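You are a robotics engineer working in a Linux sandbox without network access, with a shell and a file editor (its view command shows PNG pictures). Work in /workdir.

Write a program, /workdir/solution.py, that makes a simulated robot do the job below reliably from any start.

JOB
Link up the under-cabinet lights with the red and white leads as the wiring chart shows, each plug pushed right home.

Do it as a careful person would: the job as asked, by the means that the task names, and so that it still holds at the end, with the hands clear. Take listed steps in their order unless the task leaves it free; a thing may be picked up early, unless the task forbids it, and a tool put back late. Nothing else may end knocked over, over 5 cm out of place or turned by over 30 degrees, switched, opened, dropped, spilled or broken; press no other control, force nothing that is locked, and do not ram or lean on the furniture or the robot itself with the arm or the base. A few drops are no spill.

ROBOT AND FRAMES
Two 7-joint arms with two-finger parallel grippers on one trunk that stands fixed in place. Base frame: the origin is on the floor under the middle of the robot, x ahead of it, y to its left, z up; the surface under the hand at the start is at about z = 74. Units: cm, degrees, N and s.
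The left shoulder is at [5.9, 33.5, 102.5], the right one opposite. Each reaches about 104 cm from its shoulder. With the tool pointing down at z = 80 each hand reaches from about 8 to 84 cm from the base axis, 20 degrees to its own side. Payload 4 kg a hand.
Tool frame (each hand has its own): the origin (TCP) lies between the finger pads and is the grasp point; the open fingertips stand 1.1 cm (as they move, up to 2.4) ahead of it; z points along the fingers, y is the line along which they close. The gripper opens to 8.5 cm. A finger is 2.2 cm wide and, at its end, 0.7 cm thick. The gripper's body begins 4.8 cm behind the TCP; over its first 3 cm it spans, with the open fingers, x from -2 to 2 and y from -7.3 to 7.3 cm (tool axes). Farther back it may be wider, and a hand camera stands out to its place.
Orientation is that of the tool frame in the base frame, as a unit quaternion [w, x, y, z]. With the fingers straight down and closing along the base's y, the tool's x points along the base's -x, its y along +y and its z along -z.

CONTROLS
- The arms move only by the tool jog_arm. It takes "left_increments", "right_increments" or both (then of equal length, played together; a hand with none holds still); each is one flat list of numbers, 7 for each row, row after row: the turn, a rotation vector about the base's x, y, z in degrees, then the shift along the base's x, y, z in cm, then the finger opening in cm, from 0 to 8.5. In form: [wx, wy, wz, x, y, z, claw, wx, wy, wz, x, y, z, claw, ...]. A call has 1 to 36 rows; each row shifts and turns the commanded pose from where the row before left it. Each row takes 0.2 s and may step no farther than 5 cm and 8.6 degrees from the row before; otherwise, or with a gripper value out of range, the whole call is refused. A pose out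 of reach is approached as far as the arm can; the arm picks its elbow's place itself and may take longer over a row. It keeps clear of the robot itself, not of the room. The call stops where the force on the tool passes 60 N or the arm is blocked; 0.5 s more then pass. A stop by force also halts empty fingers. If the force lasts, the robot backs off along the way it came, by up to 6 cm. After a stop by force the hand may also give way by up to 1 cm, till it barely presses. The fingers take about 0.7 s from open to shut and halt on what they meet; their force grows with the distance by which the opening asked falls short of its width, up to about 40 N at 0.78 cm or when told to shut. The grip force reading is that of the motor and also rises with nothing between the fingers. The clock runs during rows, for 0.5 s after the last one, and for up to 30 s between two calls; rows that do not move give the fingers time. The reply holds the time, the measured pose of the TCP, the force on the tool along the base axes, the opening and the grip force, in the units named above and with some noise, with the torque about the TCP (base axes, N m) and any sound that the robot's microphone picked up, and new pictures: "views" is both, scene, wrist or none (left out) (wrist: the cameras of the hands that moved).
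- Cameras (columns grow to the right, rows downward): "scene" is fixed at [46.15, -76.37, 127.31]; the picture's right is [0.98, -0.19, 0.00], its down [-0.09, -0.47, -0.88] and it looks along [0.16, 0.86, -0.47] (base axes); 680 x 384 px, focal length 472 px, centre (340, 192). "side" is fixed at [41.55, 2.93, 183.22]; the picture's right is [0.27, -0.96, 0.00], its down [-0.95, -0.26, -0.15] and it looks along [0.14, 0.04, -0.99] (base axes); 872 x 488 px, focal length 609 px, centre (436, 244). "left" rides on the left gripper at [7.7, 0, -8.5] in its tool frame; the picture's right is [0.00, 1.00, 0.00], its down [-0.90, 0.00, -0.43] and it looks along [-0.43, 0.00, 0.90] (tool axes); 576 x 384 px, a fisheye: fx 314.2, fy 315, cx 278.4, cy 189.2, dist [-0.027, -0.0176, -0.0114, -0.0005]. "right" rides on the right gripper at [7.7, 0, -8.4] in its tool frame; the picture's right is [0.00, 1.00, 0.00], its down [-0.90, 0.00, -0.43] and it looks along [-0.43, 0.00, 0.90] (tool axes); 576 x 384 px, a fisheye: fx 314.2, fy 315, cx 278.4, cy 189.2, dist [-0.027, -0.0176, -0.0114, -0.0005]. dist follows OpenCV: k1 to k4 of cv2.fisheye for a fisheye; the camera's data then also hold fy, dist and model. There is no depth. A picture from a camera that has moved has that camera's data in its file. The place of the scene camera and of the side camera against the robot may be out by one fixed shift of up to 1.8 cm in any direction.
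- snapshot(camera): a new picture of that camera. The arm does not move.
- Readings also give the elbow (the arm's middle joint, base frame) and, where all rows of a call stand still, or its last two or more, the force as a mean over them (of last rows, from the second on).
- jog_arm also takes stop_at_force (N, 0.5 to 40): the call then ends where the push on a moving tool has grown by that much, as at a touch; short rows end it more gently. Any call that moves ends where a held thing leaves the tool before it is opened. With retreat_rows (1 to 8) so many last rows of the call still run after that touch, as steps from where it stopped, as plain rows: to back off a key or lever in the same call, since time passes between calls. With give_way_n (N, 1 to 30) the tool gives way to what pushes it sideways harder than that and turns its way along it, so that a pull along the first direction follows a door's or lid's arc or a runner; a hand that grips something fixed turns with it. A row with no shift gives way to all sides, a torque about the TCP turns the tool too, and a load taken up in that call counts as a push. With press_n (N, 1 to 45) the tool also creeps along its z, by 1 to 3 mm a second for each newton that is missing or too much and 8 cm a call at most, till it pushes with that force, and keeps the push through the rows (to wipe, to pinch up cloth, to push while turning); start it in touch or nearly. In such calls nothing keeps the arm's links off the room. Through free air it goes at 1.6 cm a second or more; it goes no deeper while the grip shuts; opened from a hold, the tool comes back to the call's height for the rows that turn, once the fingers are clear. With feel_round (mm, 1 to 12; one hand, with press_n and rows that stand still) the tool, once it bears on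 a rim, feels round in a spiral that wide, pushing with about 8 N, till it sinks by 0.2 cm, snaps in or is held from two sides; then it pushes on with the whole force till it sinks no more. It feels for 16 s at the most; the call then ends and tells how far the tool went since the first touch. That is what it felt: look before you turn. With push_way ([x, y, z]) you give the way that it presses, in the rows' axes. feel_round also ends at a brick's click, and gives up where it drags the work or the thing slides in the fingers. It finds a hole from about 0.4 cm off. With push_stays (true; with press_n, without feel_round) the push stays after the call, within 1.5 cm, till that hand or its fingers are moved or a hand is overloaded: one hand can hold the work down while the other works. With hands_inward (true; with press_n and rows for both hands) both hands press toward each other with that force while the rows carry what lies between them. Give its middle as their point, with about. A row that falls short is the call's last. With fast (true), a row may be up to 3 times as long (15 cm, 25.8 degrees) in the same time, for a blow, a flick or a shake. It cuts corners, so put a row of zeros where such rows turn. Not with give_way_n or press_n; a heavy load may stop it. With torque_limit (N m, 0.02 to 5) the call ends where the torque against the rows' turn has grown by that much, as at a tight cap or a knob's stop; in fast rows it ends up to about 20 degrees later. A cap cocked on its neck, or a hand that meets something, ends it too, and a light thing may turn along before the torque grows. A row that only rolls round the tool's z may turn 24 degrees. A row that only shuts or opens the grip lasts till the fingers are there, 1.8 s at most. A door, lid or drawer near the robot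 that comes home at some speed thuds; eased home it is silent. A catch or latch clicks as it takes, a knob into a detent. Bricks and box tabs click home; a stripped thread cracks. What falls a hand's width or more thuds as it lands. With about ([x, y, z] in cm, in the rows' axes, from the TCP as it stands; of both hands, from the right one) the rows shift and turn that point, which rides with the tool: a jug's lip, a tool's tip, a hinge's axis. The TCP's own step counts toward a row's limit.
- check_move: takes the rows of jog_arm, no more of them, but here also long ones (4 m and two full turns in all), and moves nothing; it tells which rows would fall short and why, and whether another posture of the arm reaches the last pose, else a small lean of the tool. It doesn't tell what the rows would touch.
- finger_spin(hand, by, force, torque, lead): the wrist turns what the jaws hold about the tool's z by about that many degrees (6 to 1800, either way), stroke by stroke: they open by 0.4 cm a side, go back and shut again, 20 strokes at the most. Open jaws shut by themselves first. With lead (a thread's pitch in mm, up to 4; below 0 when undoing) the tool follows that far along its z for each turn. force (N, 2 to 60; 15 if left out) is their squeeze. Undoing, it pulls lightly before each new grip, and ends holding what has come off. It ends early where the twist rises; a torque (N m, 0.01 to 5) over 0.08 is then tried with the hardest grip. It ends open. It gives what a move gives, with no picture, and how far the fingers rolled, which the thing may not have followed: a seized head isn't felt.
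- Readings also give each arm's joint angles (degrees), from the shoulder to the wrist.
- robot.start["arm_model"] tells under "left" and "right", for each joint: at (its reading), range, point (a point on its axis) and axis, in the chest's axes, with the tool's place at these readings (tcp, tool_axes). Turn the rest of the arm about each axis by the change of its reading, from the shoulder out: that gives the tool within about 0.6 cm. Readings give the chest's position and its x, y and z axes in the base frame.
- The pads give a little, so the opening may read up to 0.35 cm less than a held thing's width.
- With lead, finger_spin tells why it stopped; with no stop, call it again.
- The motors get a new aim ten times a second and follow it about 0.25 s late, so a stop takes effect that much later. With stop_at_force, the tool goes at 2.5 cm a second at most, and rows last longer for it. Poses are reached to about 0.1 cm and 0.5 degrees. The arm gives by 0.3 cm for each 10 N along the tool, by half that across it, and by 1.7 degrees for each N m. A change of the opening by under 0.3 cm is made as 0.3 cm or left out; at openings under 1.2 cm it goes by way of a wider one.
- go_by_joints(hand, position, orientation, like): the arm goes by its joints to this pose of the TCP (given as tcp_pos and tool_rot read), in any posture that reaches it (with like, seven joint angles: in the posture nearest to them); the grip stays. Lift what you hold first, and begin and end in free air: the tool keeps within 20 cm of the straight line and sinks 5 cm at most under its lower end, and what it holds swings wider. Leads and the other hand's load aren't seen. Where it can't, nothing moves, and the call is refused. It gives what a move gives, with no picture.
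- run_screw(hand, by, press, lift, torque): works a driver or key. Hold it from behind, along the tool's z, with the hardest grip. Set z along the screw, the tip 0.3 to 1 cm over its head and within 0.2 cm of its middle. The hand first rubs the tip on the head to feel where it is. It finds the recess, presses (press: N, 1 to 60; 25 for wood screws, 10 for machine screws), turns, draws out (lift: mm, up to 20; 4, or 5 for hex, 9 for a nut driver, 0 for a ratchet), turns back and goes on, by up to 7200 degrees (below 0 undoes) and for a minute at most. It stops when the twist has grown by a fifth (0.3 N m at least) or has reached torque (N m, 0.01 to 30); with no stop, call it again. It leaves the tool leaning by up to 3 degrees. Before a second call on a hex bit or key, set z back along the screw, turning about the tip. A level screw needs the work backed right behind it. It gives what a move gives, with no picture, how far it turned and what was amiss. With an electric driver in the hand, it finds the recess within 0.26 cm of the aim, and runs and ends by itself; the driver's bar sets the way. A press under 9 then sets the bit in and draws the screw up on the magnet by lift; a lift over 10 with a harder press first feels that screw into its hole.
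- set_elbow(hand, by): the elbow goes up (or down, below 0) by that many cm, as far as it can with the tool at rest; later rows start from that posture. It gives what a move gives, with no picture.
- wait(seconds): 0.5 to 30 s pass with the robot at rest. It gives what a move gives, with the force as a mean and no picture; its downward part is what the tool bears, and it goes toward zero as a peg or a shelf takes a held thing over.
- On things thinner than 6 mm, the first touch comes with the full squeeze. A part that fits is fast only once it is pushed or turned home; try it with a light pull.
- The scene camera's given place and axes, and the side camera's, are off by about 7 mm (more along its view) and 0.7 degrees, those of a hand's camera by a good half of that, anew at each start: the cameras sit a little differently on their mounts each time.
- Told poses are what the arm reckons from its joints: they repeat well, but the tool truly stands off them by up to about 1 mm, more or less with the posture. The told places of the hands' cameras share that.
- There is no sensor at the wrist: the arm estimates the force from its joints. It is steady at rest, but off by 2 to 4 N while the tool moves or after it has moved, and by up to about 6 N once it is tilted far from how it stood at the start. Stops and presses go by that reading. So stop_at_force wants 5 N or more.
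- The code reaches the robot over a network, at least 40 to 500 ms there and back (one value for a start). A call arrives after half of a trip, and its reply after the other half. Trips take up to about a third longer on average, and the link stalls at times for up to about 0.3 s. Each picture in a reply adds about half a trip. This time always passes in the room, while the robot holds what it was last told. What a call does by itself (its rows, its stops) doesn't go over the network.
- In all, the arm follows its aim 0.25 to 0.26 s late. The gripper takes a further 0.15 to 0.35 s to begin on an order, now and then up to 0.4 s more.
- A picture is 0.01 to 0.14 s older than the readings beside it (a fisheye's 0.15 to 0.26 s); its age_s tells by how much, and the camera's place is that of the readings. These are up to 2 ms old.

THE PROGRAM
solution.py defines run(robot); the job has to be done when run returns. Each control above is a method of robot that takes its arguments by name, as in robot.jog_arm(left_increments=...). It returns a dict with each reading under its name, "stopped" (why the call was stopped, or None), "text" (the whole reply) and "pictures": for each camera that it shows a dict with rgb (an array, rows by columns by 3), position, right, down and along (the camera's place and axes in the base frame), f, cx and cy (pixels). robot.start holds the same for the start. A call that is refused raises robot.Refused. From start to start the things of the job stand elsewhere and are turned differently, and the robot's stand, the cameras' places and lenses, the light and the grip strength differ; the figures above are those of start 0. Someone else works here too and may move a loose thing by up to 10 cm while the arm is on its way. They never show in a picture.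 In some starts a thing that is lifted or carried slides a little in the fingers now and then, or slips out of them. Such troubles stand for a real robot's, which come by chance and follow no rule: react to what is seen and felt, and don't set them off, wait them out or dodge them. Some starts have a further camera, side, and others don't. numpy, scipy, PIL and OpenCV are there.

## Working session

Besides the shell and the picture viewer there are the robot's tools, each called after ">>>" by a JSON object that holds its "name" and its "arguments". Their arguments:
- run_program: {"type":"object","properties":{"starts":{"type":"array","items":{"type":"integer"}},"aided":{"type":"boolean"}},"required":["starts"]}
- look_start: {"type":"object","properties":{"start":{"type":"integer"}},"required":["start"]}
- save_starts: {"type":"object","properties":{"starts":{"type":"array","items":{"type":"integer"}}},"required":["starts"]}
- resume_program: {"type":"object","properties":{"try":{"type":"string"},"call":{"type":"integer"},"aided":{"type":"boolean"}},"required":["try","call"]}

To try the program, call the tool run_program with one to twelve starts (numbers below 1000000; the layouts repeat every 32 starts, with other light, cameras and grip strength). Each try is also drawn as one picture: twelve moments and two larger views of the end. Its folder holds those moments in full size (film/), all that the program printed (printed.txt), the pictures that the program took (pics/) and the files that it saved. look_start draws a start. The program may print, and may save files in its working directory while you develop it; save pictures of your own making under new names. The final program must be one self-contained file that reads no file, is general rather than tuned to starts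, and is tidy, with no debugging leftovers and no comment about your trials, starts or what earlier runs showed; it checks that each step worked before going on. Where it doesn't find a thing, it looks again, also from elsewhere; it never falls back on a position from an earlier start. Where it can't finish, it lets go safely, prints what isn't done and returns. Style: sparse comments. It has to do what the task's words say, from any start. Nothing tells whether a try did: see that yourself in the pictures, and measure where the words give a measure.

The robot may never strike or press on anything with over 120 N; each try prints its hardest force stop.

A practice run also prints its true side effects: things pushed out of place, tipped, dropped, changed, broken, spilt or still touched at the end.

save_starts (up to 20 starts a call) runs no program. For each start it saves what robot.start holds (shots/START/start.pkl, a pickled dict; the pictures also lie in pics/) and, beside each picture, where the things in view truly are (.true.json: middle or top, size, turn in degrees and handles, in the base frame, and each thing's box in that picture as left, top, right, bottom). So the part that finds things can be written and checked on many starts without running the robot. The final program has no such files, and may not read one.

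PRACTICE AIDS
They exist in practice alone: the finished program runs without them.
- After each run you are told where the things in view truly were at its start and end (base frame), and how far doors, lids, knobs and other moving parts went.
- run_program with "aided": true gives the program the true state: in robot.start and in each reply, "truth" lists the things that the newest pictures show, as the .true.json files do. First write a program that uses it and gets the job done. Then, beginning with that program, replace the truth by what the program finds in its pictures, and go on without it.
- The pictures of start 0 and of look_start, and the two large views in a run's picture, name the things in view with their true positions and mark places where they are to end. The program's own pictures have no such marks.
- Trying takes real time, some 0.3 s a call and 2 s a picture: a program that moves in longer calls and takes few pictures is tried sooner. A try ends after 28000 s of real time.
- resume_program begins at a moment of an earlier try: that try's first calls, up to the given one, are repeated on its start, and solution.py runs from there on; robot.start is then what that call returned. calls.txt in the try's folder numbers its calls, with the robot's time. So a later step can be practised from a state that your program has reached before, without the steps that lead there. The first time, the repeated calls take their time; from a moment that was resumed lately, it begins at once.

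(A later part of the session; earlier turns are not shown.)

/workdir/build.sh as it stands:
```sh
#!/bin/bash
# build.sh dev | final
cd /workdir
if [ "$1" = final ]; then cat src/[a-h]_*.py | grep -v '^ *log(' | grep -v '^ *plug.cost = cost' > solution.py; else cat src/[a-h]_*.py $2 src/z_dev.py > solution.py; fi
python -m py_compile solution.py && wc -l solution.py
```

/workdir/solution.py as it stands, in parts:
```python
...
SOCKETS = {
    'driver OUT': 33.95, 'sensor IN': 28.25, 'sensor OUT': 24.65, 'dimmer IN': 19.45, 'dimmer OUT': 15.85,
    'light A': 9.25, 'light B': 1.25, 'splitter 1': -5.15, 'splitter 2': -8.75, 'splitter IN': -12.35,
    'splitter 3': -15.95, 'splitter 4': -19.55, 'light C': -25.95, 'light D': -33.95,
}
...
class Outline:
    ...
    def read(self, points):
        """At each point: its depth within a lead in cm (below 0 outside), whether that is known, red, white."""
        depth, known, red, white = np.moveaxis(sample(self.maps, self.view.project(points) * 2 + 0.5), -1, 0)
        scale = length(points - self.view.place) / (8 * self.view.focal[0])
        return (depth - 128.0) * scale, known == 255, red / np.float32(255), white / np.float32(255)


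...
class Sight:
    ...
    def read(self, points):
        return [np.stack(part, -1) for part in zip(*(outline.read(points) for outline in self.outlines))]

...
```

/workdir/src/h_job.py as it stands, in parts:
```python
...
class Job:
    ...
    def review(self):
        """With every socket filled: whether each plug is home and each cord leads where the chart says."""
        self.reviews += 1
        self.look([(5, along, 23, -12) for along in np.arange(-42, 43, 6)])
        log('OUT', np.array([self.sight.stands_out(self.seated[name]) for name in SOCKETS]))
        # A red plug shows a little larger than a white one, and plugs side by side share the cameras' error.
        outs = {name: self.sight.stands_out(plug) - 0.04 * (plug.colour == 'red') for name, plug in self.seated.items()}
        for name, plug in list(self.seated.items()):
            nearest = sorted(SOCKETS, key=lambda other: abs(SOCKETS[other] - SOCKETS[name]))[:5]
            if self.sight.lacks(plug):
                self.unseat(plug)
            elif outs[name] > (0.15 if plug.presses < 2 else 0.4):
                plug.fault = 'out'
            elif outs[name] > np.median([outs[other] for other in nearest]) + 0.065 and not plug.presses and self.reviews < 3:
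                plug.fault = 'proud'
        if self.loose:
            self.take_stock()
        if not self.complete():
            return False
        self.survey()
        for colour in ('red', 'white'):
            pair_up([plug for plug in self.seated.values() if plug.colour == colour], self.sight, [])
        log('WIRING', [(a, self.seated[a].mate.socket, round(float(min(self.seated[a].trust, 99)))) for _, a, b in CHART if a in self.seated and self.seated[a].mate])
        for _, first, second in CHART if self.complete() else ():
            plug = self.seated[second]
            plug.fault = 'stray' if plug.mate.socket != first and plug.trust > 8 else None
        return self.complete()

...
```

```bash
cd /workdir && cat src/f_grasp.py
```

```text
VOXEL = 0.15


def within_gripper(points, at, opening, margin=0.0, inner=0.0):
    """Which points the gripper meets as it comes down to a pose and shuts to an inner half width."""
    x, y, z = ((points - at[:3]) @ tool(*at[3:])).T
    rise = fingertip(opening) - z
    wide = opening / 2 + np.interp(rise, [0.6, 0.7, 3.8, 4.2, 10], [0.7, 1.35, 1.35, 3.1, 5.6])
    deep = np.interp(rise, [3.7, 4.1, 11, 12], [1.1, 2.0, 2.0, 5.0])
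    fingers = (rise > -margin) & (np.abs(x) < deep + margin) & (np.abs(y) < wide + margin)
    fingers &= (np.abs(y) > inner) | (rise > 6)
    return fingers | ((rise > 8) & (x > 0) & (x < 10.5) & (np.abs(y) < 3))


def fixtures(batten, seated, near):
    """Points on the batten, the chart behind it and the plugs that are in, around a place."""
    along = (near - batten.middle) @ batten.along + np.arange(-14, 14, 0.3)
    profile = [(LABEL_PROUD, up) for up in np.arange(-4, -1, 0.5)] + [(0, up) for up in np.arange(-1, 1.4, 0.4)]
    profile += [(-back, 1.3) for back in np.arange(0.5, 8, 0.5)] + [(-9, up) for up in np.arange(0, 26, 1.0)]
    points = [batten.at(back, along[:, None], up) for back, up in profile]
    body = box_points((-3.0, -0.65, -0.65), (1.3, 0.65, 0.65), (12, 4, 3))
    return np.concatenate(points + [plug.centre + body @ plug.axes.T for plug in seated])


class Grip:
    """A way to take something: offset is where it then sits in the tool frame, level when the tool's tilt is lean.

    slide draws a barrel out from under a cord; covered means that a cord overhead would come between the fingers.
    """

    def __init__(self, arm, at, opening, cost, point, lean=0, flip=0, slide=None, covered=False):
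        self.arm, self.opening, self.cost, self.lean, self.flip = arm, opening, cost, lean, flip
        self.slide, self.covered = slide, covered
        self.at = pose(at[:3], own_yaw(arm.hand, at[3]), at[4])
        self.offset = (point - at[:3]) @ tool(*at[3:]) * [1, 0, 1]

    def above(self, height=7.0):
        return shifted(self.at, -height * tool(*self.at[3:])[:, 2])

    def holding(self, point, yaw):
        """The pose that puts what is held at a point, heading along yaw."""
        yaw = own_yaw(self.arm.hand, yaw + self.flip)
        return pose(point - tool(yaw, self.lean) @ self.offset, yaw, self.lean)

    def held(self):
        return self.arm.pose[:3] + self.arm.axes @ self.offset


def solid_near(sight, centre, radius, depth=0.03):
    table = sight.batten.table
    spans = (np.arange(c - radius, c + radius, VOXEL) for c in centre[:2])
    grid = np.stack(np.meshgrid(*spans, np.arange(table + 0.15, max(table + 7, centre[2] + 3), VOXEL)), -1)
    return sight.solid(grid.reshape(-1, 3), depth)


def crowding(points, at, opening, inner):
    """The volume that the fingers would meet, and a little for what they would pass closely."""
    close = points[within_gripper(points, at, opening, 0.3, inner)]
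    return VOXEL ** 3 * (within_gripper(close, at, opening, 0.0, inner).sum() + 0.1 * len(close))


def plug_grips(plug, sight, seated, arms):
    """Ways to take a plug by its sides, with a cost that is over 1 where something lies in the way."""
    table, pitch = sight.batten.table, np.degrees(np.arcsin(plug.way[2]))
    fixed = fixtures(sight.batten, seated, plug.centre)
    others = solid_near(sight, plug.centre, 5.0)
    ahead, beside, over = ((others - plug.centre) @ turn('z', plug.yaw)).T
    foreign = (plug.distance(others) > 0.3) & (np.abs(beside) > 0.9)
    hooked = (foreign & (np.abs(ahead - 2) < 1) & (np.abs(beside) < 1.6) & (over > 0.05)).sum() > 3
    slide = 0.2 * UP - 2.4 * heading(plug.yaw) if hooked and sight.batten.gap(plug.tail - 2.4 * plug.way) > 2 else None
    overhead = (np.abs(ahead) < 3) & (np.abs(beside) < 0.9) & (over > np.where(np.abs(ahead) < 1.5, 2.4, 1.4))
    covered = VOXEL ** 3 * overhead.sum() > 0.3
    others, grips = others[foreign], []
    for flip, skew, lean, (clear, ignored), (back, aside, play) in itertools.product(
            (0, 180), (0, -12, 12, -24, 24), (7, 0, 15, 24), ((0.2, 0.25), (0.42, 0.78)),
            ((0.3, 0, 0.65), (0.3, 0, 0.35), (0.3, 0.25, 0.55), (0.3, -0.25, 0.55), (0.9, 0, 0.35), (0.0, 0, 0.35))):
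        tilt = lean + (-pitch if flip else pitch)
        opening = PLUG_WIDTH / np.cos(np.radians(skew)) + 2.2 * np.tan(np.radians(abs(skew))) + 2 * play
        tip = plug.centre - back * plug.way + aside * heading(plug.yaw + 90)
        tip[2] = max(tip[2] - 0.35, table + clear + 1.1 * abs(np.sin(np.radians(tilt))))
        axes = tool(plug.yaw + flip + skew, tilt)
        at = pose(tip - fingertip(PLUG_WIDTH) * axes[:, 2], plug.yaw + flip + skew, tilt)
        if abs(tilt) > 40 or within_gripper(fixed, at, opening, 0.2).any():
            continue
        cost = 12 * crowding(others[others[:, 2] > table + ignored], at, opening, 0.0)
        cost += 0.008 * (abs(skew) + abs(lean - 7)) + 0.0005 * abs(skew) * lean
        cost += 0.1 * (0.65 - play) + 0.15 * abs(back - 0.3) + 0.03 * (clear > 0.3)
        grips += [Grip(arm, at, opening, cost, plug.centre, lean, flip, slide, covered) for arm in arms]
    return grips


def clear_shift(plug, sight):
    """A short shift along the table that takes a plug out from among the things round it."""
    others = solid_near(sight, plug.centre, 9.5)
    ahead, beside, over = ((others - plug.centre) @ turn('z', plug.yaw)).T
    foreign = (np.abs(beside) > 0.9) | (np.abs(ahead) > 4.5) | (over > np.where(np.abs(ahead) < 1.5, 2.4, 1.4))
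    ahead, beside, low = ahead[foreign], beside[foreign], over[foreign] < 0.7
    costs = {}
    for forward, aside in itertools.product(np.arange(-6, 2.1, 0.5), np.arange(-6, 6.1, 0.5)):
        shift = turn('z', plug.yaw) @ [forward, aside, 0]
        if length(shift) > 2.4 and 4.5 < sight.batten.gap(plug.centre + shift) < 26:
            near = lambda part, room: (np.abs(ahead - part * forward) < room) & (np.abs(beside - part * aside) < room)
            met = near(1, 2.4).sum() + 0.3 * near(1, 3.2).sum() + (low & near(0.5, 1.6)).sum()
            costs[tuple(shift)] = VOXEL ** 3 * met + 0.06 * length(shift)
    return np.array(min(costs, key=costs.get, default=-4 * sight.batten.into))


def cord_grips(cord, sight, cords, seated, arms):
    """Ways to pinch a cord near its beginning, each with the length of cord up to the fingers."""
    table, grips = sight.batten.table, {}
    cords = np.concatenate([np.empty((0, 3)), *cords])
    for index in range(2, min(len(cord) - 3, 44), 2):
        point, way = cord[index], cord[index - 2] - cord[index + 2]
        if sight.batten.gap(point) > 29 or abs(way[2]) > 0.6 * length(way):
            continue
        others, fixed = solid_near(sight, point, 3.3), fixtures(sight.batten, seated, point)
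        own = np.concatenate([np.linspace(a, b, 4) for a, b in zip(cord, cord[1:index + 10])])
        others = others[cKDTree(own * [1, 1, 0.6]).query(others * [1, 1, 0.6])[0] > 0.42]
        for flip, skew, opening in itertools.product((0, 180), (0, -20, 20), (2.0, 1.5)):
            yaw = np.degrees(np.arctan2(way[1], way[0])) + flip + skew
            at = pose([*point[:2], max(point[2] - 0.4, table + 0.05) + fingertip(0)], yaw)
            if within_gripper(fixed, at, opening, 0.2).any():
                continue
            cost = 12 * crowding(others, at, opening, -1.0) + 0.5 * within_gripper(cords, at, opening, 0.1, -1.0).sum()
            cost += 0.03 * index + 0.01 * abs(skew) + 0.2 * (2.0 - opening)
            grips.update({Grip(arm, at, opening, cost, point, flip=flip): index * CORD_STEP for arm in arms})
    return grips
```

```bash
cd /workdir && ./build.sh final && cp solution.py old/final_b.py && rm -rf old/src030 && cp -r src old/src030 && grep -n 'log(\|open(\|pickle\|snapshot(\|\.cost\b' solution.py | head -30; awk 'length>125' solution.py | wc -l; python -m pyflakes solution.py 2>&1 | head; grep -n '#' solution.py; cat src/b_batten.py src/c_sight.py | head -180
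```

```text
1393 solution.py
136:        looks.append(np.dstack([np.clip(warm, -0.1, 0.25), np.log(r + g + b + 30)]))
617:        picture = self.reply['pictures'].get(self.hand) or self.robot.snapshot(camera=self.hand)['pictures'][self.hand]
660:        self.arm, self.opening, self.cost, self.lean, self.flip = arm, opening, cost, lean, flip
1085:            if plug is None or arm.holds_plug() and (arm.width < PLUG_WIDTH + 0.22 or grip.cost < 0.6):
1278:        by_body = np.inf if grip is None else grip.cost + plug.nudges
1284:            by_cord = min((pinch.cost for pinch in trails), default=np.inf) + plug.drags + 0.8
1307:                ranks[grip] = grip.cost + 0.2 * grip.arm.parked + 0.15 * max(2.5 - ease, 0)
1321:        clear = [grip for grip in grips if grip.cost + 2 * grip.covered < 1.2 + 0.5 * max(plug.nudges + plug.drags - 2, 0)]
1
python3.13: No module named pyflakes
12:# Sockets from left to right, with their distance along the batten from its middle (cm).
277:# Balls that fill a plug and the start of its cord: x towards the barrel, y, z, radius.
513:# Joint angles of either arm, with the elbow up and out, that leave it room to move over the table.
853:# Camera stations for a survey: distance before the batten, height over the table, tilt.
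856:# The length of cord that a turn back takes up; a tighter one springs open and flings the plug.
868:    # Getting about
904:    # Looking
1045:        # A red plug shows a little larger than a white one, and plugs side by side share the cameras' error.
1070:    # Handling
1095:        # A plug that rests on an edge is held across its corners, and its middle is as much higher as it is wider.
class Batten:
    """x, y, z are the middle of the row of sockets; plugs go in along `into`."""

    def __init__(self, x, y, z, yaw):
        self.middle, self.yaw = np.array([x, y, z]), yaw
        self.into, self.along = heading(yaw), heading(yaw + 90)
        self.table = z - SOCKET_HEIGHT

    def at(self, back, along, up=0.0):
        return self.middle - back * self.into + along * self.along + up * UP

    def socket(self, name):
        return self.at(0, SOCKETS[name])

    def gap(self, points):
        return (self.middle - points) @ self.into

    def offset(self, points):
        return (points - self.middle) @ self.along


def guess_batten(views):
    """Rough poses, likeliest first, from the row of white labels on the wooden front."""
    step = 0.4
    xs, ys = np.arange(52, 92, step), np.arange(-70, 70, step)
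    s = np.arange(-42, 42, step)
    labels = np.abs(s[:, None] - np.array(list(SOCKETS.values()))).min(1) < LABEL_WIDTH / 2
    pattern = np.where(labels, -1.0 / labels.sum(), 1.0 / (~labels).sum()).astype(np.float32)[None]
    even = np.full_like(pattern, 1.0 / len(s))
    looks = []
    for view in views:
        r, g, b = np.moveaxis(cv2.GaussianBlur(view.rgb.astype(np.float32), (0, 0), 0.8), -1, 0)
        warm = (np.minimum(r, 1.3 * g) + g - 2 * b) / (r + g + b + 30)
        looks.append(np.dstack([np.clip(warm, -0.1, 0.25), np.log(r + g + b + 30)]))
    found = []
    for yaw in np.arange(-20, 20.1, 0.8):
        grid = xs[:, None, None] * heading(yaw) + ys[None, :, None] * heading(yaw + 90)
        total = 0
        for view, look in zip(views, looks):
            front = view.project(grid + (TABLE_GUESS + LABEL_HEIGHT) * UP)
            floor = view.project(grid + TABLE_GUESS * UP - 1.5 * heading(yaw))
            seen = view.inside(front) & view.inside(floor)
            on, before = sample(look, front), sample(look, floor)
            rise = np.clip(on - before, 0, [0.25, 0.6]).astype(np.float32) * seen[..., None]
            warm = np.ascontiguousarray(rise[..., 0] - 0.12 * seen)
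            score = cv2.matchTemplate(warm.astype(np.float32), pattern, cv2.TM_CCORR)
            score += 0.2 * cv2.matchTemplate(np.ascontiguousarray(rise[..., 1]), even, cv2.TM_CCORR)
            total = total + cv2.blur(score, (3, 3))
        for i, j in np.argwhere((total == ndimage.maximum_filter(total, 9)) & (total > 0.4 * total.max())):
            x, y, _ = (xs[i] + LABEL_PROUD) * heading(yaw) + (ys[j] - s[0]) * heading(yaw + 90)
            found.append((total[i, j], Batten(x, y, TABLE_GUESS + SOCKET_HEIGHT, yaw)))
    guesses = []
    for _, guess in sorted(found, key=lambda f: -f[0]):
        if all(length(guess.middle - other.middle) > 2 for other in guesses):
            guesses.append(guess)
    return guesses[:6]


SOCKET_PIXEL, SOCKET_PATCH = 0.04, 16


def socket_template(pale):
    g = np.arange(-SOCKET_PATCH, SOCKET_PATCH + 1) * SOCKET_PIXEL
    r = np.hypot(*np.meshgrid(g, g))
    edge = lambda d: np.clip(d / SOCKET_PIXEL + 0.5, 0, 1)
    image = edge(r - 0.31) if pale else 0.35 * edge(r - 0.29) + 0.65 * edge(np.minimum(r - 0.29, 0.39 - r))
    return cv2.GaussianBlur(image.astype(np.float32), (0, 0), 1.3)


def spot_socket(view, batten, name, window):
    """Pixel of the middle of an empty socket within window cm of where it is expected, or None."""
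    point, right = batten.socket(name), -batten.along
    pixel = view.project(point)
    scale = np.linalg.svd((view.project([point + 0.1 * right, point - 0.1 * UP]) - pixel) * 10)[1][1]
    if not view.inside(pixel, 15) or scale < 8:
        return None
    n = int(window / SOCKET_PIXEL) + SOCKET_PATCH
    g = np.arange(-n, n + 1) * SOCKET_PIXEL
    patch = sample(view.rgb, view.project(point + g[None, :, None] * right - g[:, None, None] * UP))
    pale = name.startswith(('sensor', 'dimmer'))
    score = cv2.matchTemplate(patch.astype(np.float32).mean(2), socket_template(pale), cv2.TM_CCOEFF_NORMED)
    i, j = np.unravel_index(score.argmax(), score.shape)
    if not (0 < i < len(score) - 1 and 0 < j < len(score) - 1) or score[i, j] < (0.9 if pale else 0.7):
        return None
    across = g[j + SOCKET_PATCH] + SOCKET_PIXEL * peak(*score[i, j - 1:j + 2])
    down = g[i + SOCKET_PATCH] + SOCKET_PIXEL * peak(*score[i - 1:i + 2, j])
    return view.project(point + across * right - down * UP)


def calibrate(views, batten):
    """Fit the batten's pose and both camera mounts to the sockets seen. Returns them with the sightings per hand."""
    x = np.r_[batten.middle, batten.yaw, np.zeros(12)]
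    prior = np.r_[[0.01] * 3, [0.6] * 3]

    def unpack(x):
        mounts = {'left': x[4:10], 'right': x[10:16]}
        for view in views:
            view.remount(mounts[view.hand])
        return Batten(*x[:4]), mounts

    def misses(x):
        guess = unpack(x)[0]
        return np.array([view.project(guess.socket(name)) - pixel for view, name, pixel in seen]).reshape(-1, 2)

    def residuals(x):
        return np.r_[misses(x).ravel(), 0.5 * x[4:10] / prior, 0.5 * x[10:16] / prior, (x[2] - batten.middle[2]) * 0.5]

    for window, loose in ((1.7, 8.0), (1.0, 2.0), (0.4, 0.7)):
        guess = unpack(x)[0]
        seen = [(view, name, spot_socket(view, guess, name, window)) for view in views for name in SOCKETS]
        seen = [s for s in seen if s[2] is not None]
        x = least_squares(residuals, x, loss='soft_l1', f_scale=loose, x_scale='jac').x
    good = length(misses(x)) < 2.0
    counts = {hand: sum(ok and s[0].hand == hand for ok, s in zip(good, seen)) for hand in SIDE}
    return *unpack(x), counts


def fingertip(opening):
    """How far the fingertips stand ahead of the TCP."""
    return float(np.interp(opening, [1.3, 2.8, 4.5, 6.5, 8.5], [2.42, 2.35, 2.18, 1.78, 1.07]))


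def box_points(low, high, counts):
    return np.array(list(itertools.product(*(np.linspace(a, b, n) for a, b, n in zip(low, high, counts)))))


class Outline:
    """The leads in one picture: how deep each pixel lies within one, which are red, and which tell anything."""

    def __init__(self, view, batten, tcp, axes, opening):
        self.view = view
        fine = cv2.resize(view.rgb, None, fx=2, fy=2, interpolation=cv2.INTER_CUBIC).astype(np.float32)
        r, g, _ = np.moveaxis(cv2.GaussianBlur(fine, (0, 0), 0.8), -1, 0)
        ground = cv2.medianBlur(np.pad(view.rgb[::2, ::2, 0], 15, 'reflect'), 31)[15:-15, 15:-15]
        ground = cv2.resize(ground, r.shape[::-1]).astype(np.float32)
        brightest = max(np.percentile(g, 99.8), 170.0)
        red = r - 1.45 * g > 8
        shade = np.minimum(ground, cv2.erode(r, np.ones((15, 15))))
        lead = red | (r > np.maximum(shade + 0.24 * (brightest - shade), 1.08 * ground + 5))
        known = self.open_to_table(batten, tcp, axes, opening)
        inside = cv2.distanceTransform((lead | ~known).astype(np.uint8), cv2.DIST_L2, 5)
        outside = cv2.distanceTransform((~lead & known).astype(np.uint8), cv2.DIST_L2, 5)
        depth = np.clip(128.5 + 4 * np.where(inside > 0, inside - 0.5, 0.5 - outside), 0, 255)
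        self.maps = np.dstack([depth.astype(np.uint8)] + [np.uint8(255) * flag for flag in (known, red, lead & ~red)])

    def open_to_table(self, batten, tcp, axes, opening):
        view = self.view
        pixels = np.dstack(np.meshgrid(*(np.arange(n) for n in view.size))).astype(float)
        rays = view.ray(pixels)
        fall = np.maximum(-rays[..., 2:], 1e-3)
        hit = view.place + rays * (view.place[2] - batten.table) / fall
        known = (view.inside(pixels) & (batten.gap(hit) > LABEL_PROUD + 0.3) & (fall[..., 0] > 0.45)).astype(np.uint8)
        half, tip = opening / 2, fingertip(opening)
        parts = (((-1.25, half - 0.15, tip - 4.2), (1.25, half + 1.1, tip + 0.15)),
                 ((-1.25, half - 0.15, tip - 5.0), (1.25, half + 1.7, tip - 2.2)),
                 ((-1.7, half - 1.0, -8.0), (1.7, half + 3.3, tip - 4.3)),
                 ((-3.9, 0.0, -9.0), (3.9, 4.0, -6.3)))
        for side in (1, -1):
            for low, high in parts:
                corners = view.project(tcp + (box_points(low, high, (3, 3, 3)) * [1, side, 1]) @ axes.T)
                corners = corners[length(corners - view.centre) < 450]
                if len(corners) > 2:
                    cv2.fillConvexPoly(known, cv2.convexHull(corners.astype(np.int32)), 0)
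        return cv2.resize(known, None, fx=2, fy=2, interpolation=cv2.INTER_NEAREST) > 0

    def read(self, points):
        """At each point: its depth within a lead in cm (below 0 outside), whether that is known, red, white."""
        depth, known, red, white = np.moveaxis(sample(self.maps, self.view.project(points) * 2 + 0.5), -1, 0)
        scale = length(points - self.view.place) / (8 * self.view.focal[0])
        return (depth - 128.0) * scale, known == 255, red / np.float32(255), white / np.float32(255)
```

```bash
cd /workdir && sed -n 60,110p src/a_base.py; cat src/d_leads.py src/g_plan.py
```

```text
        self.remount(mount)

    def remount(self, mount):
        place, axes = self.told
        self.axes = Rotation.from_rotvec(mount[:3]).as_matrix() @ axes
        self.place = place + mount[3:] @ axes

    def bend(self, angle):
        a2, k = angle * angle, self.dist
        return angle * (1 + a2 * (k[0] + a2 * (k[1] + a2 * (k[2] + a2 * k[3]))))

    def project(self, points):
        q = (np.asarray(points, float) - self.place) @ self.axes.T
        r = np.hypot(q[..., 0], q[..., 1]) + 1e-9
        angle = np.arctan2(r, q[..., 2])
        radius = np.where(angle < 1.15, self.bend(angle), 9.0)
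        return q[..., :2] * (radius / r)[..., None] * self.focal + self.centre

    def ray(self, pixels):
        a = (np.asarray(pixels, float) - self.centre) / self.focal
        r = length(a) + 1e-9
        angles = np.linspace(0, 1.25, 1000)
        angle = np.interp(r, self.bend(angles), angles)
        return np.concatenate([a * (np.sin(angle) / r)[..., None], np.cos(angle)[..., None]], -1) @ self.axes

    def inside(self, pixels, margin=2):
        within = ((pixels > margin) & (pixels < self.size - 1 - margin)).all(-1)
        return within & (length((pixels - self.centre) / self.focal) < 0.97)


def sample(image, pixels):
    """Bilinear look-up at an array of pixel positions of any shape."""
    flat = np.asarray(pixels, np.float32).reshape(-1, 2)
    count = len(flat)
    flat = np.concatenate([flat, np.zeros((-count % 512 or 512, 2), np.float32)]).reshape(-1, 512, 2)
    values = cv2.remap(image, flat, None, cv2.INTER_LINEAR, borderMode=cv2.BORDER_CONSTANT)
    return values.reshape((-1,) + image.shape[2:])[:count].reshape(np.shape(pixels)[:-1] + image.shape[2:])


def peak(before, at, after):
    return 0.5 * (before - after) / min(before - 2 * at + after, -1e-9)




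PLUG_LENGTH, PLUG_WIDTH, RELIEF = 2.6, 1.3, 1.0
CORD_LENGTH, CORD_RADIUS, CORD_STEP = 35.7, 0.19, 0.5
# Balls that fill a plug and the start of its cord: x towards the barrel, y, z, radius.
PLUG_BALLS = np.array([(x, 0, 0, 0.65) for x in (-0.65, 0, 0.65)]
                      + [(x, y, z, 0.15) for x in (-1.15, 0, 1.15) for y in (-0.5, 0.5) for z in (-0.5, 0.5)]
                      + [(x, 0, 0, r) for x, r in ((-1.5, 0.38), (-1.85, 0.34), (-2.2, 0.28), (-2.6, 0.14), (-3.1, 0.03))])
PLUG_EXTREMES = np.array([(-0.65, 0, 0, 0.65), (0.65, 0, 0, 0.65), (2.1, 0, 0, 0.25), (-2.3, 0, 0, 0.25)])
PLUG_AIR = np.array([(x, side * y, 0) for x, y in ((-1.9, 0.7), (-0.8, 1.0), (0.8, 1.0), (1.8, 0.55), (2.8, 0.1))
                     for side in (1, -1)])


class Plug:
    """centre and axes of the body (x points to the barrel); once it is in, socket is named, and any fault."""

    def __init__(self, colour, centre, axes, socket=None):
        self.colour, self.centre, self.axes, self.socket = colour, centre, axes, socket
        self.mate, self.cord, self.trust, self.fresh = None, None, 0.0, True
        self.fault, self.misses, self.nudges, self.drags, self.presses = None, 0, 0, 0, 0

    def put(self, centre, axes, sure=False):
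        """A new place; unless the robot took it there, a long move casts doubt on which plug this is."""
        moved = length(centre - self.centre)
        self.centre, self.axes = centre, axes
        if moved > 1.5:
            self.cord, self.misses = None, 0
            self.trust = self.trust if sure else min(self.trust, 6.0)

    @property
    def way(self):
        return self.axes[:, 0]

    @property
    def yaw(self):
        return np.degrees(np.arctan2(self.way[1], self.way[0]))

    @property
    def tail(self):
        return self.centre - (PLUG_LENGTH / 2 + RELIEF) * self.way

    @property
    def spine(self):
        return self.centre + np.linspace(-0.9, 0.9, 5)[:, None] * self.way

    def apart(self, other):
        return (length(self.centre - other.centre) + length(self.tail - other.tail)) / 2

    def distance(self, points):
        """From the body's surface, below 0 inside."""
        q = np.abs((points - self.centre) @ self.axes) - np.array([PLUG_LENGTH, PLUG_WIDTH, PLUG_WIDTH]) / 2
        return length(np.maximum(q, 0)) + np.minimum(q.max(-1), 0)


def plug_axes(poses):
    angles = poses[..., 3:].reshape(-1, 3)
    return Rotation.from_euler('ZYX', angles).as_matrix().reshape(poses.shape[:-1] + (3, 3))


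def on_plug(poses, points):
    return poses[..., None, :3] + np.einsum('...ij,kj->...ki', plug_axes(poses), points[:, :3])


class Sight:
    """What several outlines of the same moment agree on."""

    def __init__(self, outlines, batten):
        self.outlines, self.batten = outlines, batten

    def read(self, points):
        return [np.stack(part, -1) for part in zip(*(outline.read(points) for outline in self.outlines))]

    def solid(self, points, depth=0.0, views=2):
        """Those of the points that lie so deep within a lead in every picture that shows them."""
        if len(points) > 100000:
            return np.concatenate([self.solid(half, depth, views) for half in np.array_split(points, 2)])
        seen = np.zeros(len(points), int)
        for outline in self.outlines:
            if len(points):
                deep, known, _, _ = outline.read(points)
                keep = ~known | (deep > depth)
                points, seen = points[keep], (seen + known)[keep]
        return points[seen >= views]

    def shortfall(self, poses, slack):
        """By how much each ball of a plug at these poses (x, y, z, yaw, pitch, roll) sticks out in each picture."""
        deep, known, _, _ = self.read(on_plug(poses, PLUG_BALLS))
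        short = np.clip(PLUG_BALLS[:, 3:] + slack - deep, 0, 0.8) * known
        return (short / np.sqrt(np.maximum(known.sum(-1, keepdims=True), 1))).reshape(poses.shape[:-1] + (-1,))

    def misfit(self, poses, slack=0.0):
        """The same for a loose plug, which also can't reach into the table or the batten."""
        balls = on_plug(poses, PLUG_EXTREMES)
        sunk = np.maximum(self.batten.table - balls[..., 2], -self.batten.gap(balls)) + PLUG_EXTREMES[:, 3]
        return np.concatenate([self.shortfall(poses, slack), 1.5 * np.maximum(sunk, 0)], -1)

    def fit(self, poses):
        def residuals(p):
            lifted = p[..., 2:3] - self.batten.table - PLUG_WIDTH / 2
            return np.concatenate([self.misfit(p, 0.12), 0.1 * np.tanh(lifted), 0.2 * np.sin(p[..., 4:])], -1)

        for damping in np.geomspace(0.3, 0.03, 12):
            r = residuals(poses)
            slope = np.stack([residuals(poses + step) - residuals(poses - step) for step in 0.04 * np.eye(6)], 1) / 0.08
            normal = slope @ slope.transpose(0, 2, 1) + damping * np.eye(6)
            poses = poses - np.clip(np.linalg.solve(normal, slope @ r[..., None])[..., 0], -0.25, 0.25)
        return poses, length(self.misfit(poses)) ** 2

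    def seeds(self, cores):
        """Rough poses of plugs about these points."""
        turns = [(yaw, pitch, 0) for yaw in np.radians(np.arange(0, 360, 15)) for pitch in (0, -0.5, 0.5)]
        poses = np.concatenate(np.broadcast_arrays(cores[:, None], np.array(turns)[None]), -1).reshape(-1, 6)
        costs = np.concatenate([length(self.misfit(part)) ** 2 for part in np.array_split(poses, len(poses) // 1000 + 1)])
        costs += 0.1 * np.abs(poses[:, 4]) + 0.05 * np.minimum(poses[:, 2] - self.batten.table - PLUG_WIDTH / 2, 2)
        seeds = []
        while len(seeds) < 140 and costs.min() < 1.0:
            seeds.append(poses[costs.argmin()])
            costs[(length(poses[:, :3] - seeds[-1][:3]) < 0.8) & (np.cos(poses[:, 3] - seeds[-1][3]) > 0.5)] = np.inf
        return np.array(seeds)

    def colour(self, plug):
        _, known, red, white = self.read(plug.spine)
        return 'red' if (red * known).sum() > (white * known).sum() else 'white'

    def doubt(self, plug):
        """What speaks against a fitted plug: an odd attitude, few pictures, no air round it, no cord behind it."""
        attitude = 0.15 * abs(plug.way[2]) + 0.03 * min(plug.centre[2] - self.batten.table - PLUG_WIDTH / 2, 2)
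        unseen = (self.read(plug.centre + PLUG_BALLS[:, :3] @ plug.axes.T)[1].sum(-1) < 2).mean()
        filled = len(self.solid(plug.centre + PLUG_AIR @ plug.axes.T, 0.0, 0)) / len(PLUG_AIR)
        relief = self.cord_cost(plug.tail + np.array([[0.6], [0.3], [0.0]]) * plug.way, plug.colour).mean()
        cord = next(itertools.islice(self.beam(plug, (), 30), 7, None))[3][0] / 8
        return attitude + 0.5 * unseen + 0.15 * filled + 0.1 * relief + 0.1 * cord

    def plugs(self, low, high, seated=()):
        """What may be loose plugs between two corners, the likeliest first, each with the doubt about it."""
        grid = np.stack(np.meshgrid(*(np.arange(a, b, 0.3) for a, b in zip(low, high)), indexing='ij'), -1)
        cores = self.solid(grid.reshape(-1, 3), 0.42, 3)
        for plug in seated:
            cores = cores[plug.distance(cores) > 0.4]
        seeds = self.seeds(cores) if len(cores) else []
        fitted = {}
        for place, cost in sorted(zip(*self.fit(seeds)), key=lambda pair: pair[1]) if len(seeds) else ():
            if place[2] < self.batten.table + 0.88 and abs(place[4]) < 0.08 and abs(np.sin(2 * place[5])) < 0.6:
                place[2], place[4:] = self.batten.table + PLUG_WIDTH / 2, 0
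            plug = Plug(None, place[:3], plug_axes(place))
            if cost < 0.25 and all(plug.apart(other) > 0.25 for other in fitted):
                plug.colour = self.colour(plug)
                fitted[plug] = cost + self.doubt(plug)
                plug.cost = cost + self.doubt(plug)
        found = {}
        for plug in sorted(fitted, key=fitted.get):
            clear = all(other.distance(plug.spine).min() > -0.1 and other.distance(plug.centre) > 0.3
                        for other in (*found, *seated))
            if clear and fitted[plug] < 0.55:
                found[plug] = fitted[plug]
        return found

    def shows(self, plug):
        deep, known, _, _ = self.read(plug.centre + PLUG_BALLS[:3, :3] @ plug.axes.T)
        return not (known & (deep < 0.33)).any()

    def lacks(self, plug):
        """Whether several pictures show bare table where a plug was."""
        deep, known, _, _ = self.read(plug.centre + np.array([[0.65], [0.0], [-0.65], [-1.5]]) * plug.way)
        bare = known & (deep < 0.08)
        return bool((bare.sum(-1) >= np.maximum(0.4 * known.sum(-1), 2)).any())

    def stands_out(self, plug):
        """How far a plug stands out of its socket, from where its body begins to narrow."""
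        backs = np.arange(-0.2, 2.6, 0.025)
        points = box_points((0, -0.2, -0.15), (0, 0.2, 0.15), (1, 9, 3)) - backs[:, None, None] * [1, 0, 0]
        deep, known, _, _ = self.read(plug.centre + points @ plug.axes.T)
        widths = (np.where(known, deep, 9).min(-1) * known.any(-1)).max(-1)
        wide = np.flatnonzero(widths > min(widths.max(), 0.78) - 0.12)
        return backs[wide[-1]] - 1.0

    def cord_cost(self, points, colour):
        deep, known, red, white = self.read(points)
        miss = np.minimum((np.maximum(CORD_RADIUS - deep, 0) / 0.15) ** 2, 4) + 1.5 * (white if colour == 'red' else red)
        sunk = np.clip(self.batten.table + 0.1 - points[..., 2], 0, 0.5)
        return ((miss * known).sum(-1) + 0.8) / (known.sum(-1) + 0.4) + sunk

    def beam(self, start, others, width):
        """Step by step along the cord of a plug: the likeliest points, their ways, their forerunners and costs."""
        ring = lambda n, r: [(r * np.cos(a), r * np.sin(a)) for a in np.arange(n) * 2 * np.pi / n]
        bends = np.array([(0, 0)] + ring(6, 0.11) + ring(8, 0.25) + [(0.42, 0), (-0.42, 0)])
        points, ways, costs = start.tail[None], -start.way[None], np.zeros(1)
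        while True:
            side = np.cross(UP, ways) + [1e-6, 0, 0]
            side /= length(side)[:, None]
            ways = ways[:, None] + bends[:, :1] * side[:, None] + bends[:, 1:] * np.cross(ways, side)[:, None]
            ways = (ways / length(ways)[..., None]).reshape(-1, 3)
            parents = np.repeat(np.arange(len(points)), len(bends))
            points = points[parents] + CORD_STEP * ways
            costs = (costs[:, None] + 8 * (bends ** 2).sum(1)).ravel() + self.cord_cost(points, start.colour)
            for plug in others:
                near = length(points - plug.centre) < 1.6
                costs[near] += 3 * (plug.distance(points[near]) < 0)
            keep = np.argsort(costs)
            keep = keep[costs[keep] < costs[keep[0]] + 25]
            keep = keep[few_per_cell(np.c_[points[keep] / 0.1, ways[keep] / 0.15], 1)]
            keep = keep[few_per_cell(np.c_[points[keep] / 0.5, ways[keep] / 0.8], 4)][:width]
            points, ways, costs = points[keep], ways[keep], costs[keep]
            yield points, ways, parents[keep], costs

    def trace(self, start, ends, others):
        """Follow the cord from a plug. For each end that it may lead to, the cost and the path; for None, its beginning."""
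        history, best = [], {}

        def path(index):
            points = []
            for earlier, parent in history[::-1]:
                points.append(earlier[index])
                index = parent[index]
            return np.array([start.tail] + points[::-1])

        steps = range(1, int((CORD_LENGTH + 3) / CORD_STEP))
        for step, (points, ways, parents, costs) in zip(steps, self.beam(start, others, 250)):
            history.append((points, parents))
            if step <= 40 and costs[0] < 3 + 0.6 * step:
                best[None] = costs[0], path(0)
            for end in ends:
                ahead = (end.tail - points) @ end.way
                off = length(end.tail - points - ahead[:, None] * end.way)
                slip = step * CORD_STEP + ahead - CORD_LENGTH
                total = costs + (off / 0.15) ** 2 + 8 * length(ways - end.way) ** 2 + np.minimum((slip / 0.7) ** 2, 20)
                total[(np.abs(ahead) > CORD_STEP) | (off > 0.6)] = np.inf
                if total.min() < best.get(end, (np.inf,))[0]:
                    best[end] = total.min(), path(total.argmin())
        return best


def few_per_cell(coordinates, count):
    """Indices, in order, of the first count rows in each cell of the unit grid."""
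    keys = np.floor(coordinates).astype(np.int64) @ (1021 ** np.arange(coordinates.shape[1], dtype=np.int64))
    order = np.argsort(keys, kind='stable')
    rank = np.arange(len(keys)) - np.searchsorted(keys[order], keys[order])
    return np.sort(order[rank < count])


CHART = (('red', 'driver OUT', 'sensor IN'), ('red', 'sensor OUT', 'dimmer IN'), ('red', 'dimmer OUT', 'splitter IN'),
         ('white', 'splitter 1', 'light A'), ('white', 'splitter 2', 'light B'),
         ('white', 'splitter 3', 'light C'), ('white', 'splitter 4', 'light D'))
COLOUR = {name: colour for colour, *names in CHART for name in names}
OTHER_END = {a: b for _, *names in CHART for a, b in (names, names[::-1])}
UNTRACED = 75.0


def seated_plug(batten, name):
    return Plug(COLOUR[name], batten.at(PLUG_LENGTH / 2, SOCKETS[name]), turn('z', batten.yaw), name)


def likely_cord(a, b):
    """Roughly how a cord lies between two plugs."""
    t = np.linspace(0, 1, 50)[:, None]
    for handle in np.arange(26, 1, -1.5):
        first, second = a.tail - handle * heading(a.yaw), b.tail - handle * heading(b.yaw)
        curve = (1 - t) ** 3 * a.tail + 3 * t * (1 - t) * ((1 - t) * first + t * second) + t ** 3 * b.tail
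        if length(np.diff(curve, axis=0)).sum() < CORD_LENGTH:
            break
    return curve


def cover(cord, plug):
    """From 0 to 1: how far a cord lies in the way of taking a plug."""
    return float(np.clip((3.3 - length((cord - plug.centre)[:, :2]).min()) / 1.8, 0, 1))


def matchings(items):
    if not items:
        yield []
    for other in items[1:]:
        for rest in matchings([item for item in items[1:] if item is not other]):
            yield [(items[0], other)] + rest


def pair_up(ends, sight, others):
    """Set mate, cord and trust of each end from the cords traced now and from what was known before."""
    if len(ends) % 2:
        ends = ends + [Plug(None, np.zeros(3), np.eye(3))]
    traces = {end: sight.trace(end, [e for e in ends if e is not end], others) for end in ends}
    costs = {}
    for a, b in itertools.combinations(ends, 2):
        traced = min(traces[a].get(b, (UNTRACED,))[0], traces[b].get(a, (UNTRACED,))[0], UNTRACED)
        side_by_side = abs(length(a.centre - b.centre) - 4.8) < 1.2 and a.way @ b.way > 0.95
        costs[a, b] = traced - (min(a.trust, b.trust, 12) if a.mate is b else 3 * (side_by_side and a.mate is b.mate))
        log('  trace', a.centre[:2], b.centre[:2], traced, costs[a, b]) if traced < UNTRACED or a.mate is b else None
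    ranked = sorted(((sum(costs[pair] for pair in pairs), pairs) for pairs in matchings(ends)), key=lambda m: m[0])
    for pair in ranked[0][1]:
        margin = next((cost for cost, pairs in ranked if pair not in pairs), np.inf) - ranked[0][0]
        for a, b in (pair, pair[::-1]):
            a.mate, a.trust = b, margin
            out, back = traces[a].get(b, (np.inf,)), traces[b].get(a, (np.inf,))
            if min(out[0], back[0]) < UNTRACED:
                a.cord = out[1] if out[0] < back[0] + 10 else back[1][::-1]
            else:
                a.cord = traces[a].get(None, (0, None))[1]


def next_lead(loose, seated, batten):
    """The plug to take next and its socket, such that finished loops cover few of the plugs that are still loose."""
    leads = [(a, a.mate) for i, a in enumerate(loose) if a.mate in loose[i + 1:]]
    homes = {name: seated_plug(batten, name) for name in SOCKETS}
    loops = {link: likely_cord(homes[link[1]], homes[link[2]]) for link in CHART}
    covers = {(link, lead): sum(cover(loops[link], plug) for plug in lead) for link in CHART for lead in leads}

    def effort(plug, name):
        sides = np.array([plug.centre[1], homes[name].centre[1]])
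        across = sides.min() < -11 and sides.max() > 11
        return (length(plug.centre - homes[name].centre) / 22) ** 2 + 0.6 * across + max(plug.nudges + plug.drags - 1, 0)

    @functools.cache
    def opening(link, lead):
        options = []
        for (first, second), (name, other) in itertools.product((lead, lead[::-1]), (link[1:], link[:0:-1])):
            crossed = (first.centre - second.centre) @ batten.along * (SOCKETS[name] - SOCKETS[other]) < 0
            cost = effort(first, name) + effort(second, other) + 0.2 * effort(first, name) + 0.5 * crossed
            options.append((cost + cover(likely_cord(homes[name], second)[:30], second), first, name))
        return min(options, key=lambda option: option[0])

    @functools.cache
    def best(links, leads):
        options = [(0.0, None, None)] if not links or not leads else []
        for link, lead in itertools.product(links, leads):
            if link[0] == lead[0].colour:
                cost, plug, name = opening(link, lead)
                rest = tuple(other for other in leads if other is not lead)
                cost += sum(covers[link, other] for other in rest)
                cost += 0.4 * sum(cover(other[0].cord, p) for other in rest if other[0].cord is not None for p in lead)
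                options.append((cost + best(tuple(k for k in links if k is not link), rest)[0], plug, name))
        return min(options, key=lambda option: option[0], default=(99.0, None, None))

    return best(tuple(link for link in CHART if not set(link[1:]) & set(seated)), tuple(leads))[1:]
```

```bash
cd /workdir && awk 'length>124 {print FILENAME": "FNR": "length": "$0}' solution.py; python - <<'E'
import ast,re
s=open('solution.py').read();t=ast.parse(s)
names=[n.name for n in ast.walk(t) if isinstance(n,(ast.FunctionDef,ast.ClassDef))]
names+=[x.id for n in t.body if isinstance(n,ast.Assign) for tt in n.targets for x in ast.walk(tt) if isinstance(x,ast.Name)]
print([n for n in set(names) if len(re.findall(r'\b'+n+r'\b',s))<2])
E
```

```text
solution.py: 1053: 126:             elif outs[name] > np.median([outs[other] for other in nearest]) + 0.065 and not plug.presses and self.reviews < 3:
['run']
```

```bash
cd /workdir && python - <<'E'
p='src/h_job.py';s=open(p).read()
old="""            nearest = sorted(SOCKETS, key=lambda other: abs(SOCKETS[other] - SOCKETS[name]))[:5]
"""
new=old+"""            usual = np.median([outs[other] for other in nearest])
"""
assert s.count(old)==1
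s=s.replace(old,new)
old2="elif outs[name] > np.median([outs[other] for other in nearest]) + 0.065 and not"
assert s.count(old2)==1
s=s.replace(old2,"elif outs[name] > usual + 0.065 and not")
open(p,'w').write(s)
E
./build.sh final && cp solution.py old/final_b.py && rm -rf old/src030 && cp -r src old/src030 && sed -n 1040,1068p solution.py
df -h /workdir | tail -1
```

```text
1394 solution.py

    def review(self):
        """With every socket filled: whether each plug is home and each cord leads where the chart says."""
        self.reviews += 1
        self.look([(5, along, 23, -12) for along in np.arange(-42, 43, 6)])
        # A red plug shows a little larger than a white one, and plugs side by side share the cameras' error.
        outs = {name: self.sight.stands_out(plug) - 0.04 * (plug.colour == 'red') for name, plug in self.seated.items()}
        for name, plug in list(self.seated.items()):
            nearest = sorted(SOCKETS, key=lambda other: abs(SOCKETS[other] - SOCKETS[name]))[:5]
            usual = np.median([outs[other] for other in nearest])
            if self.sight.lacks(plug):
                self.unseat(plug)
            elif outs[name] > (0.15 if plug.presses < 2 else 0.4):
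                plug.fault = 'out'
            elif outs[name] > usual + 0.065 and not plug.presses and self.reviews < 3:
                plug.fault = 'proud'
        if self.loose:
            self.take_stock()
        if not self.complete():
            return False
        self.survey()
        for colour in ('red', 'white'):
            pair_up([plug for plug in self.seated.values() if plug.colour == colour], self.sight, [])
        for _, first, second in CHART if self.complete() else ():
            plug = self.seated[second]
            plug.fault = 'stray' if plug.mate.socket != first and plug.trust > 8 else None
        return self.complete()

    def complete(self):
/dev/vda        252G  5.0G   77G   7% /
```

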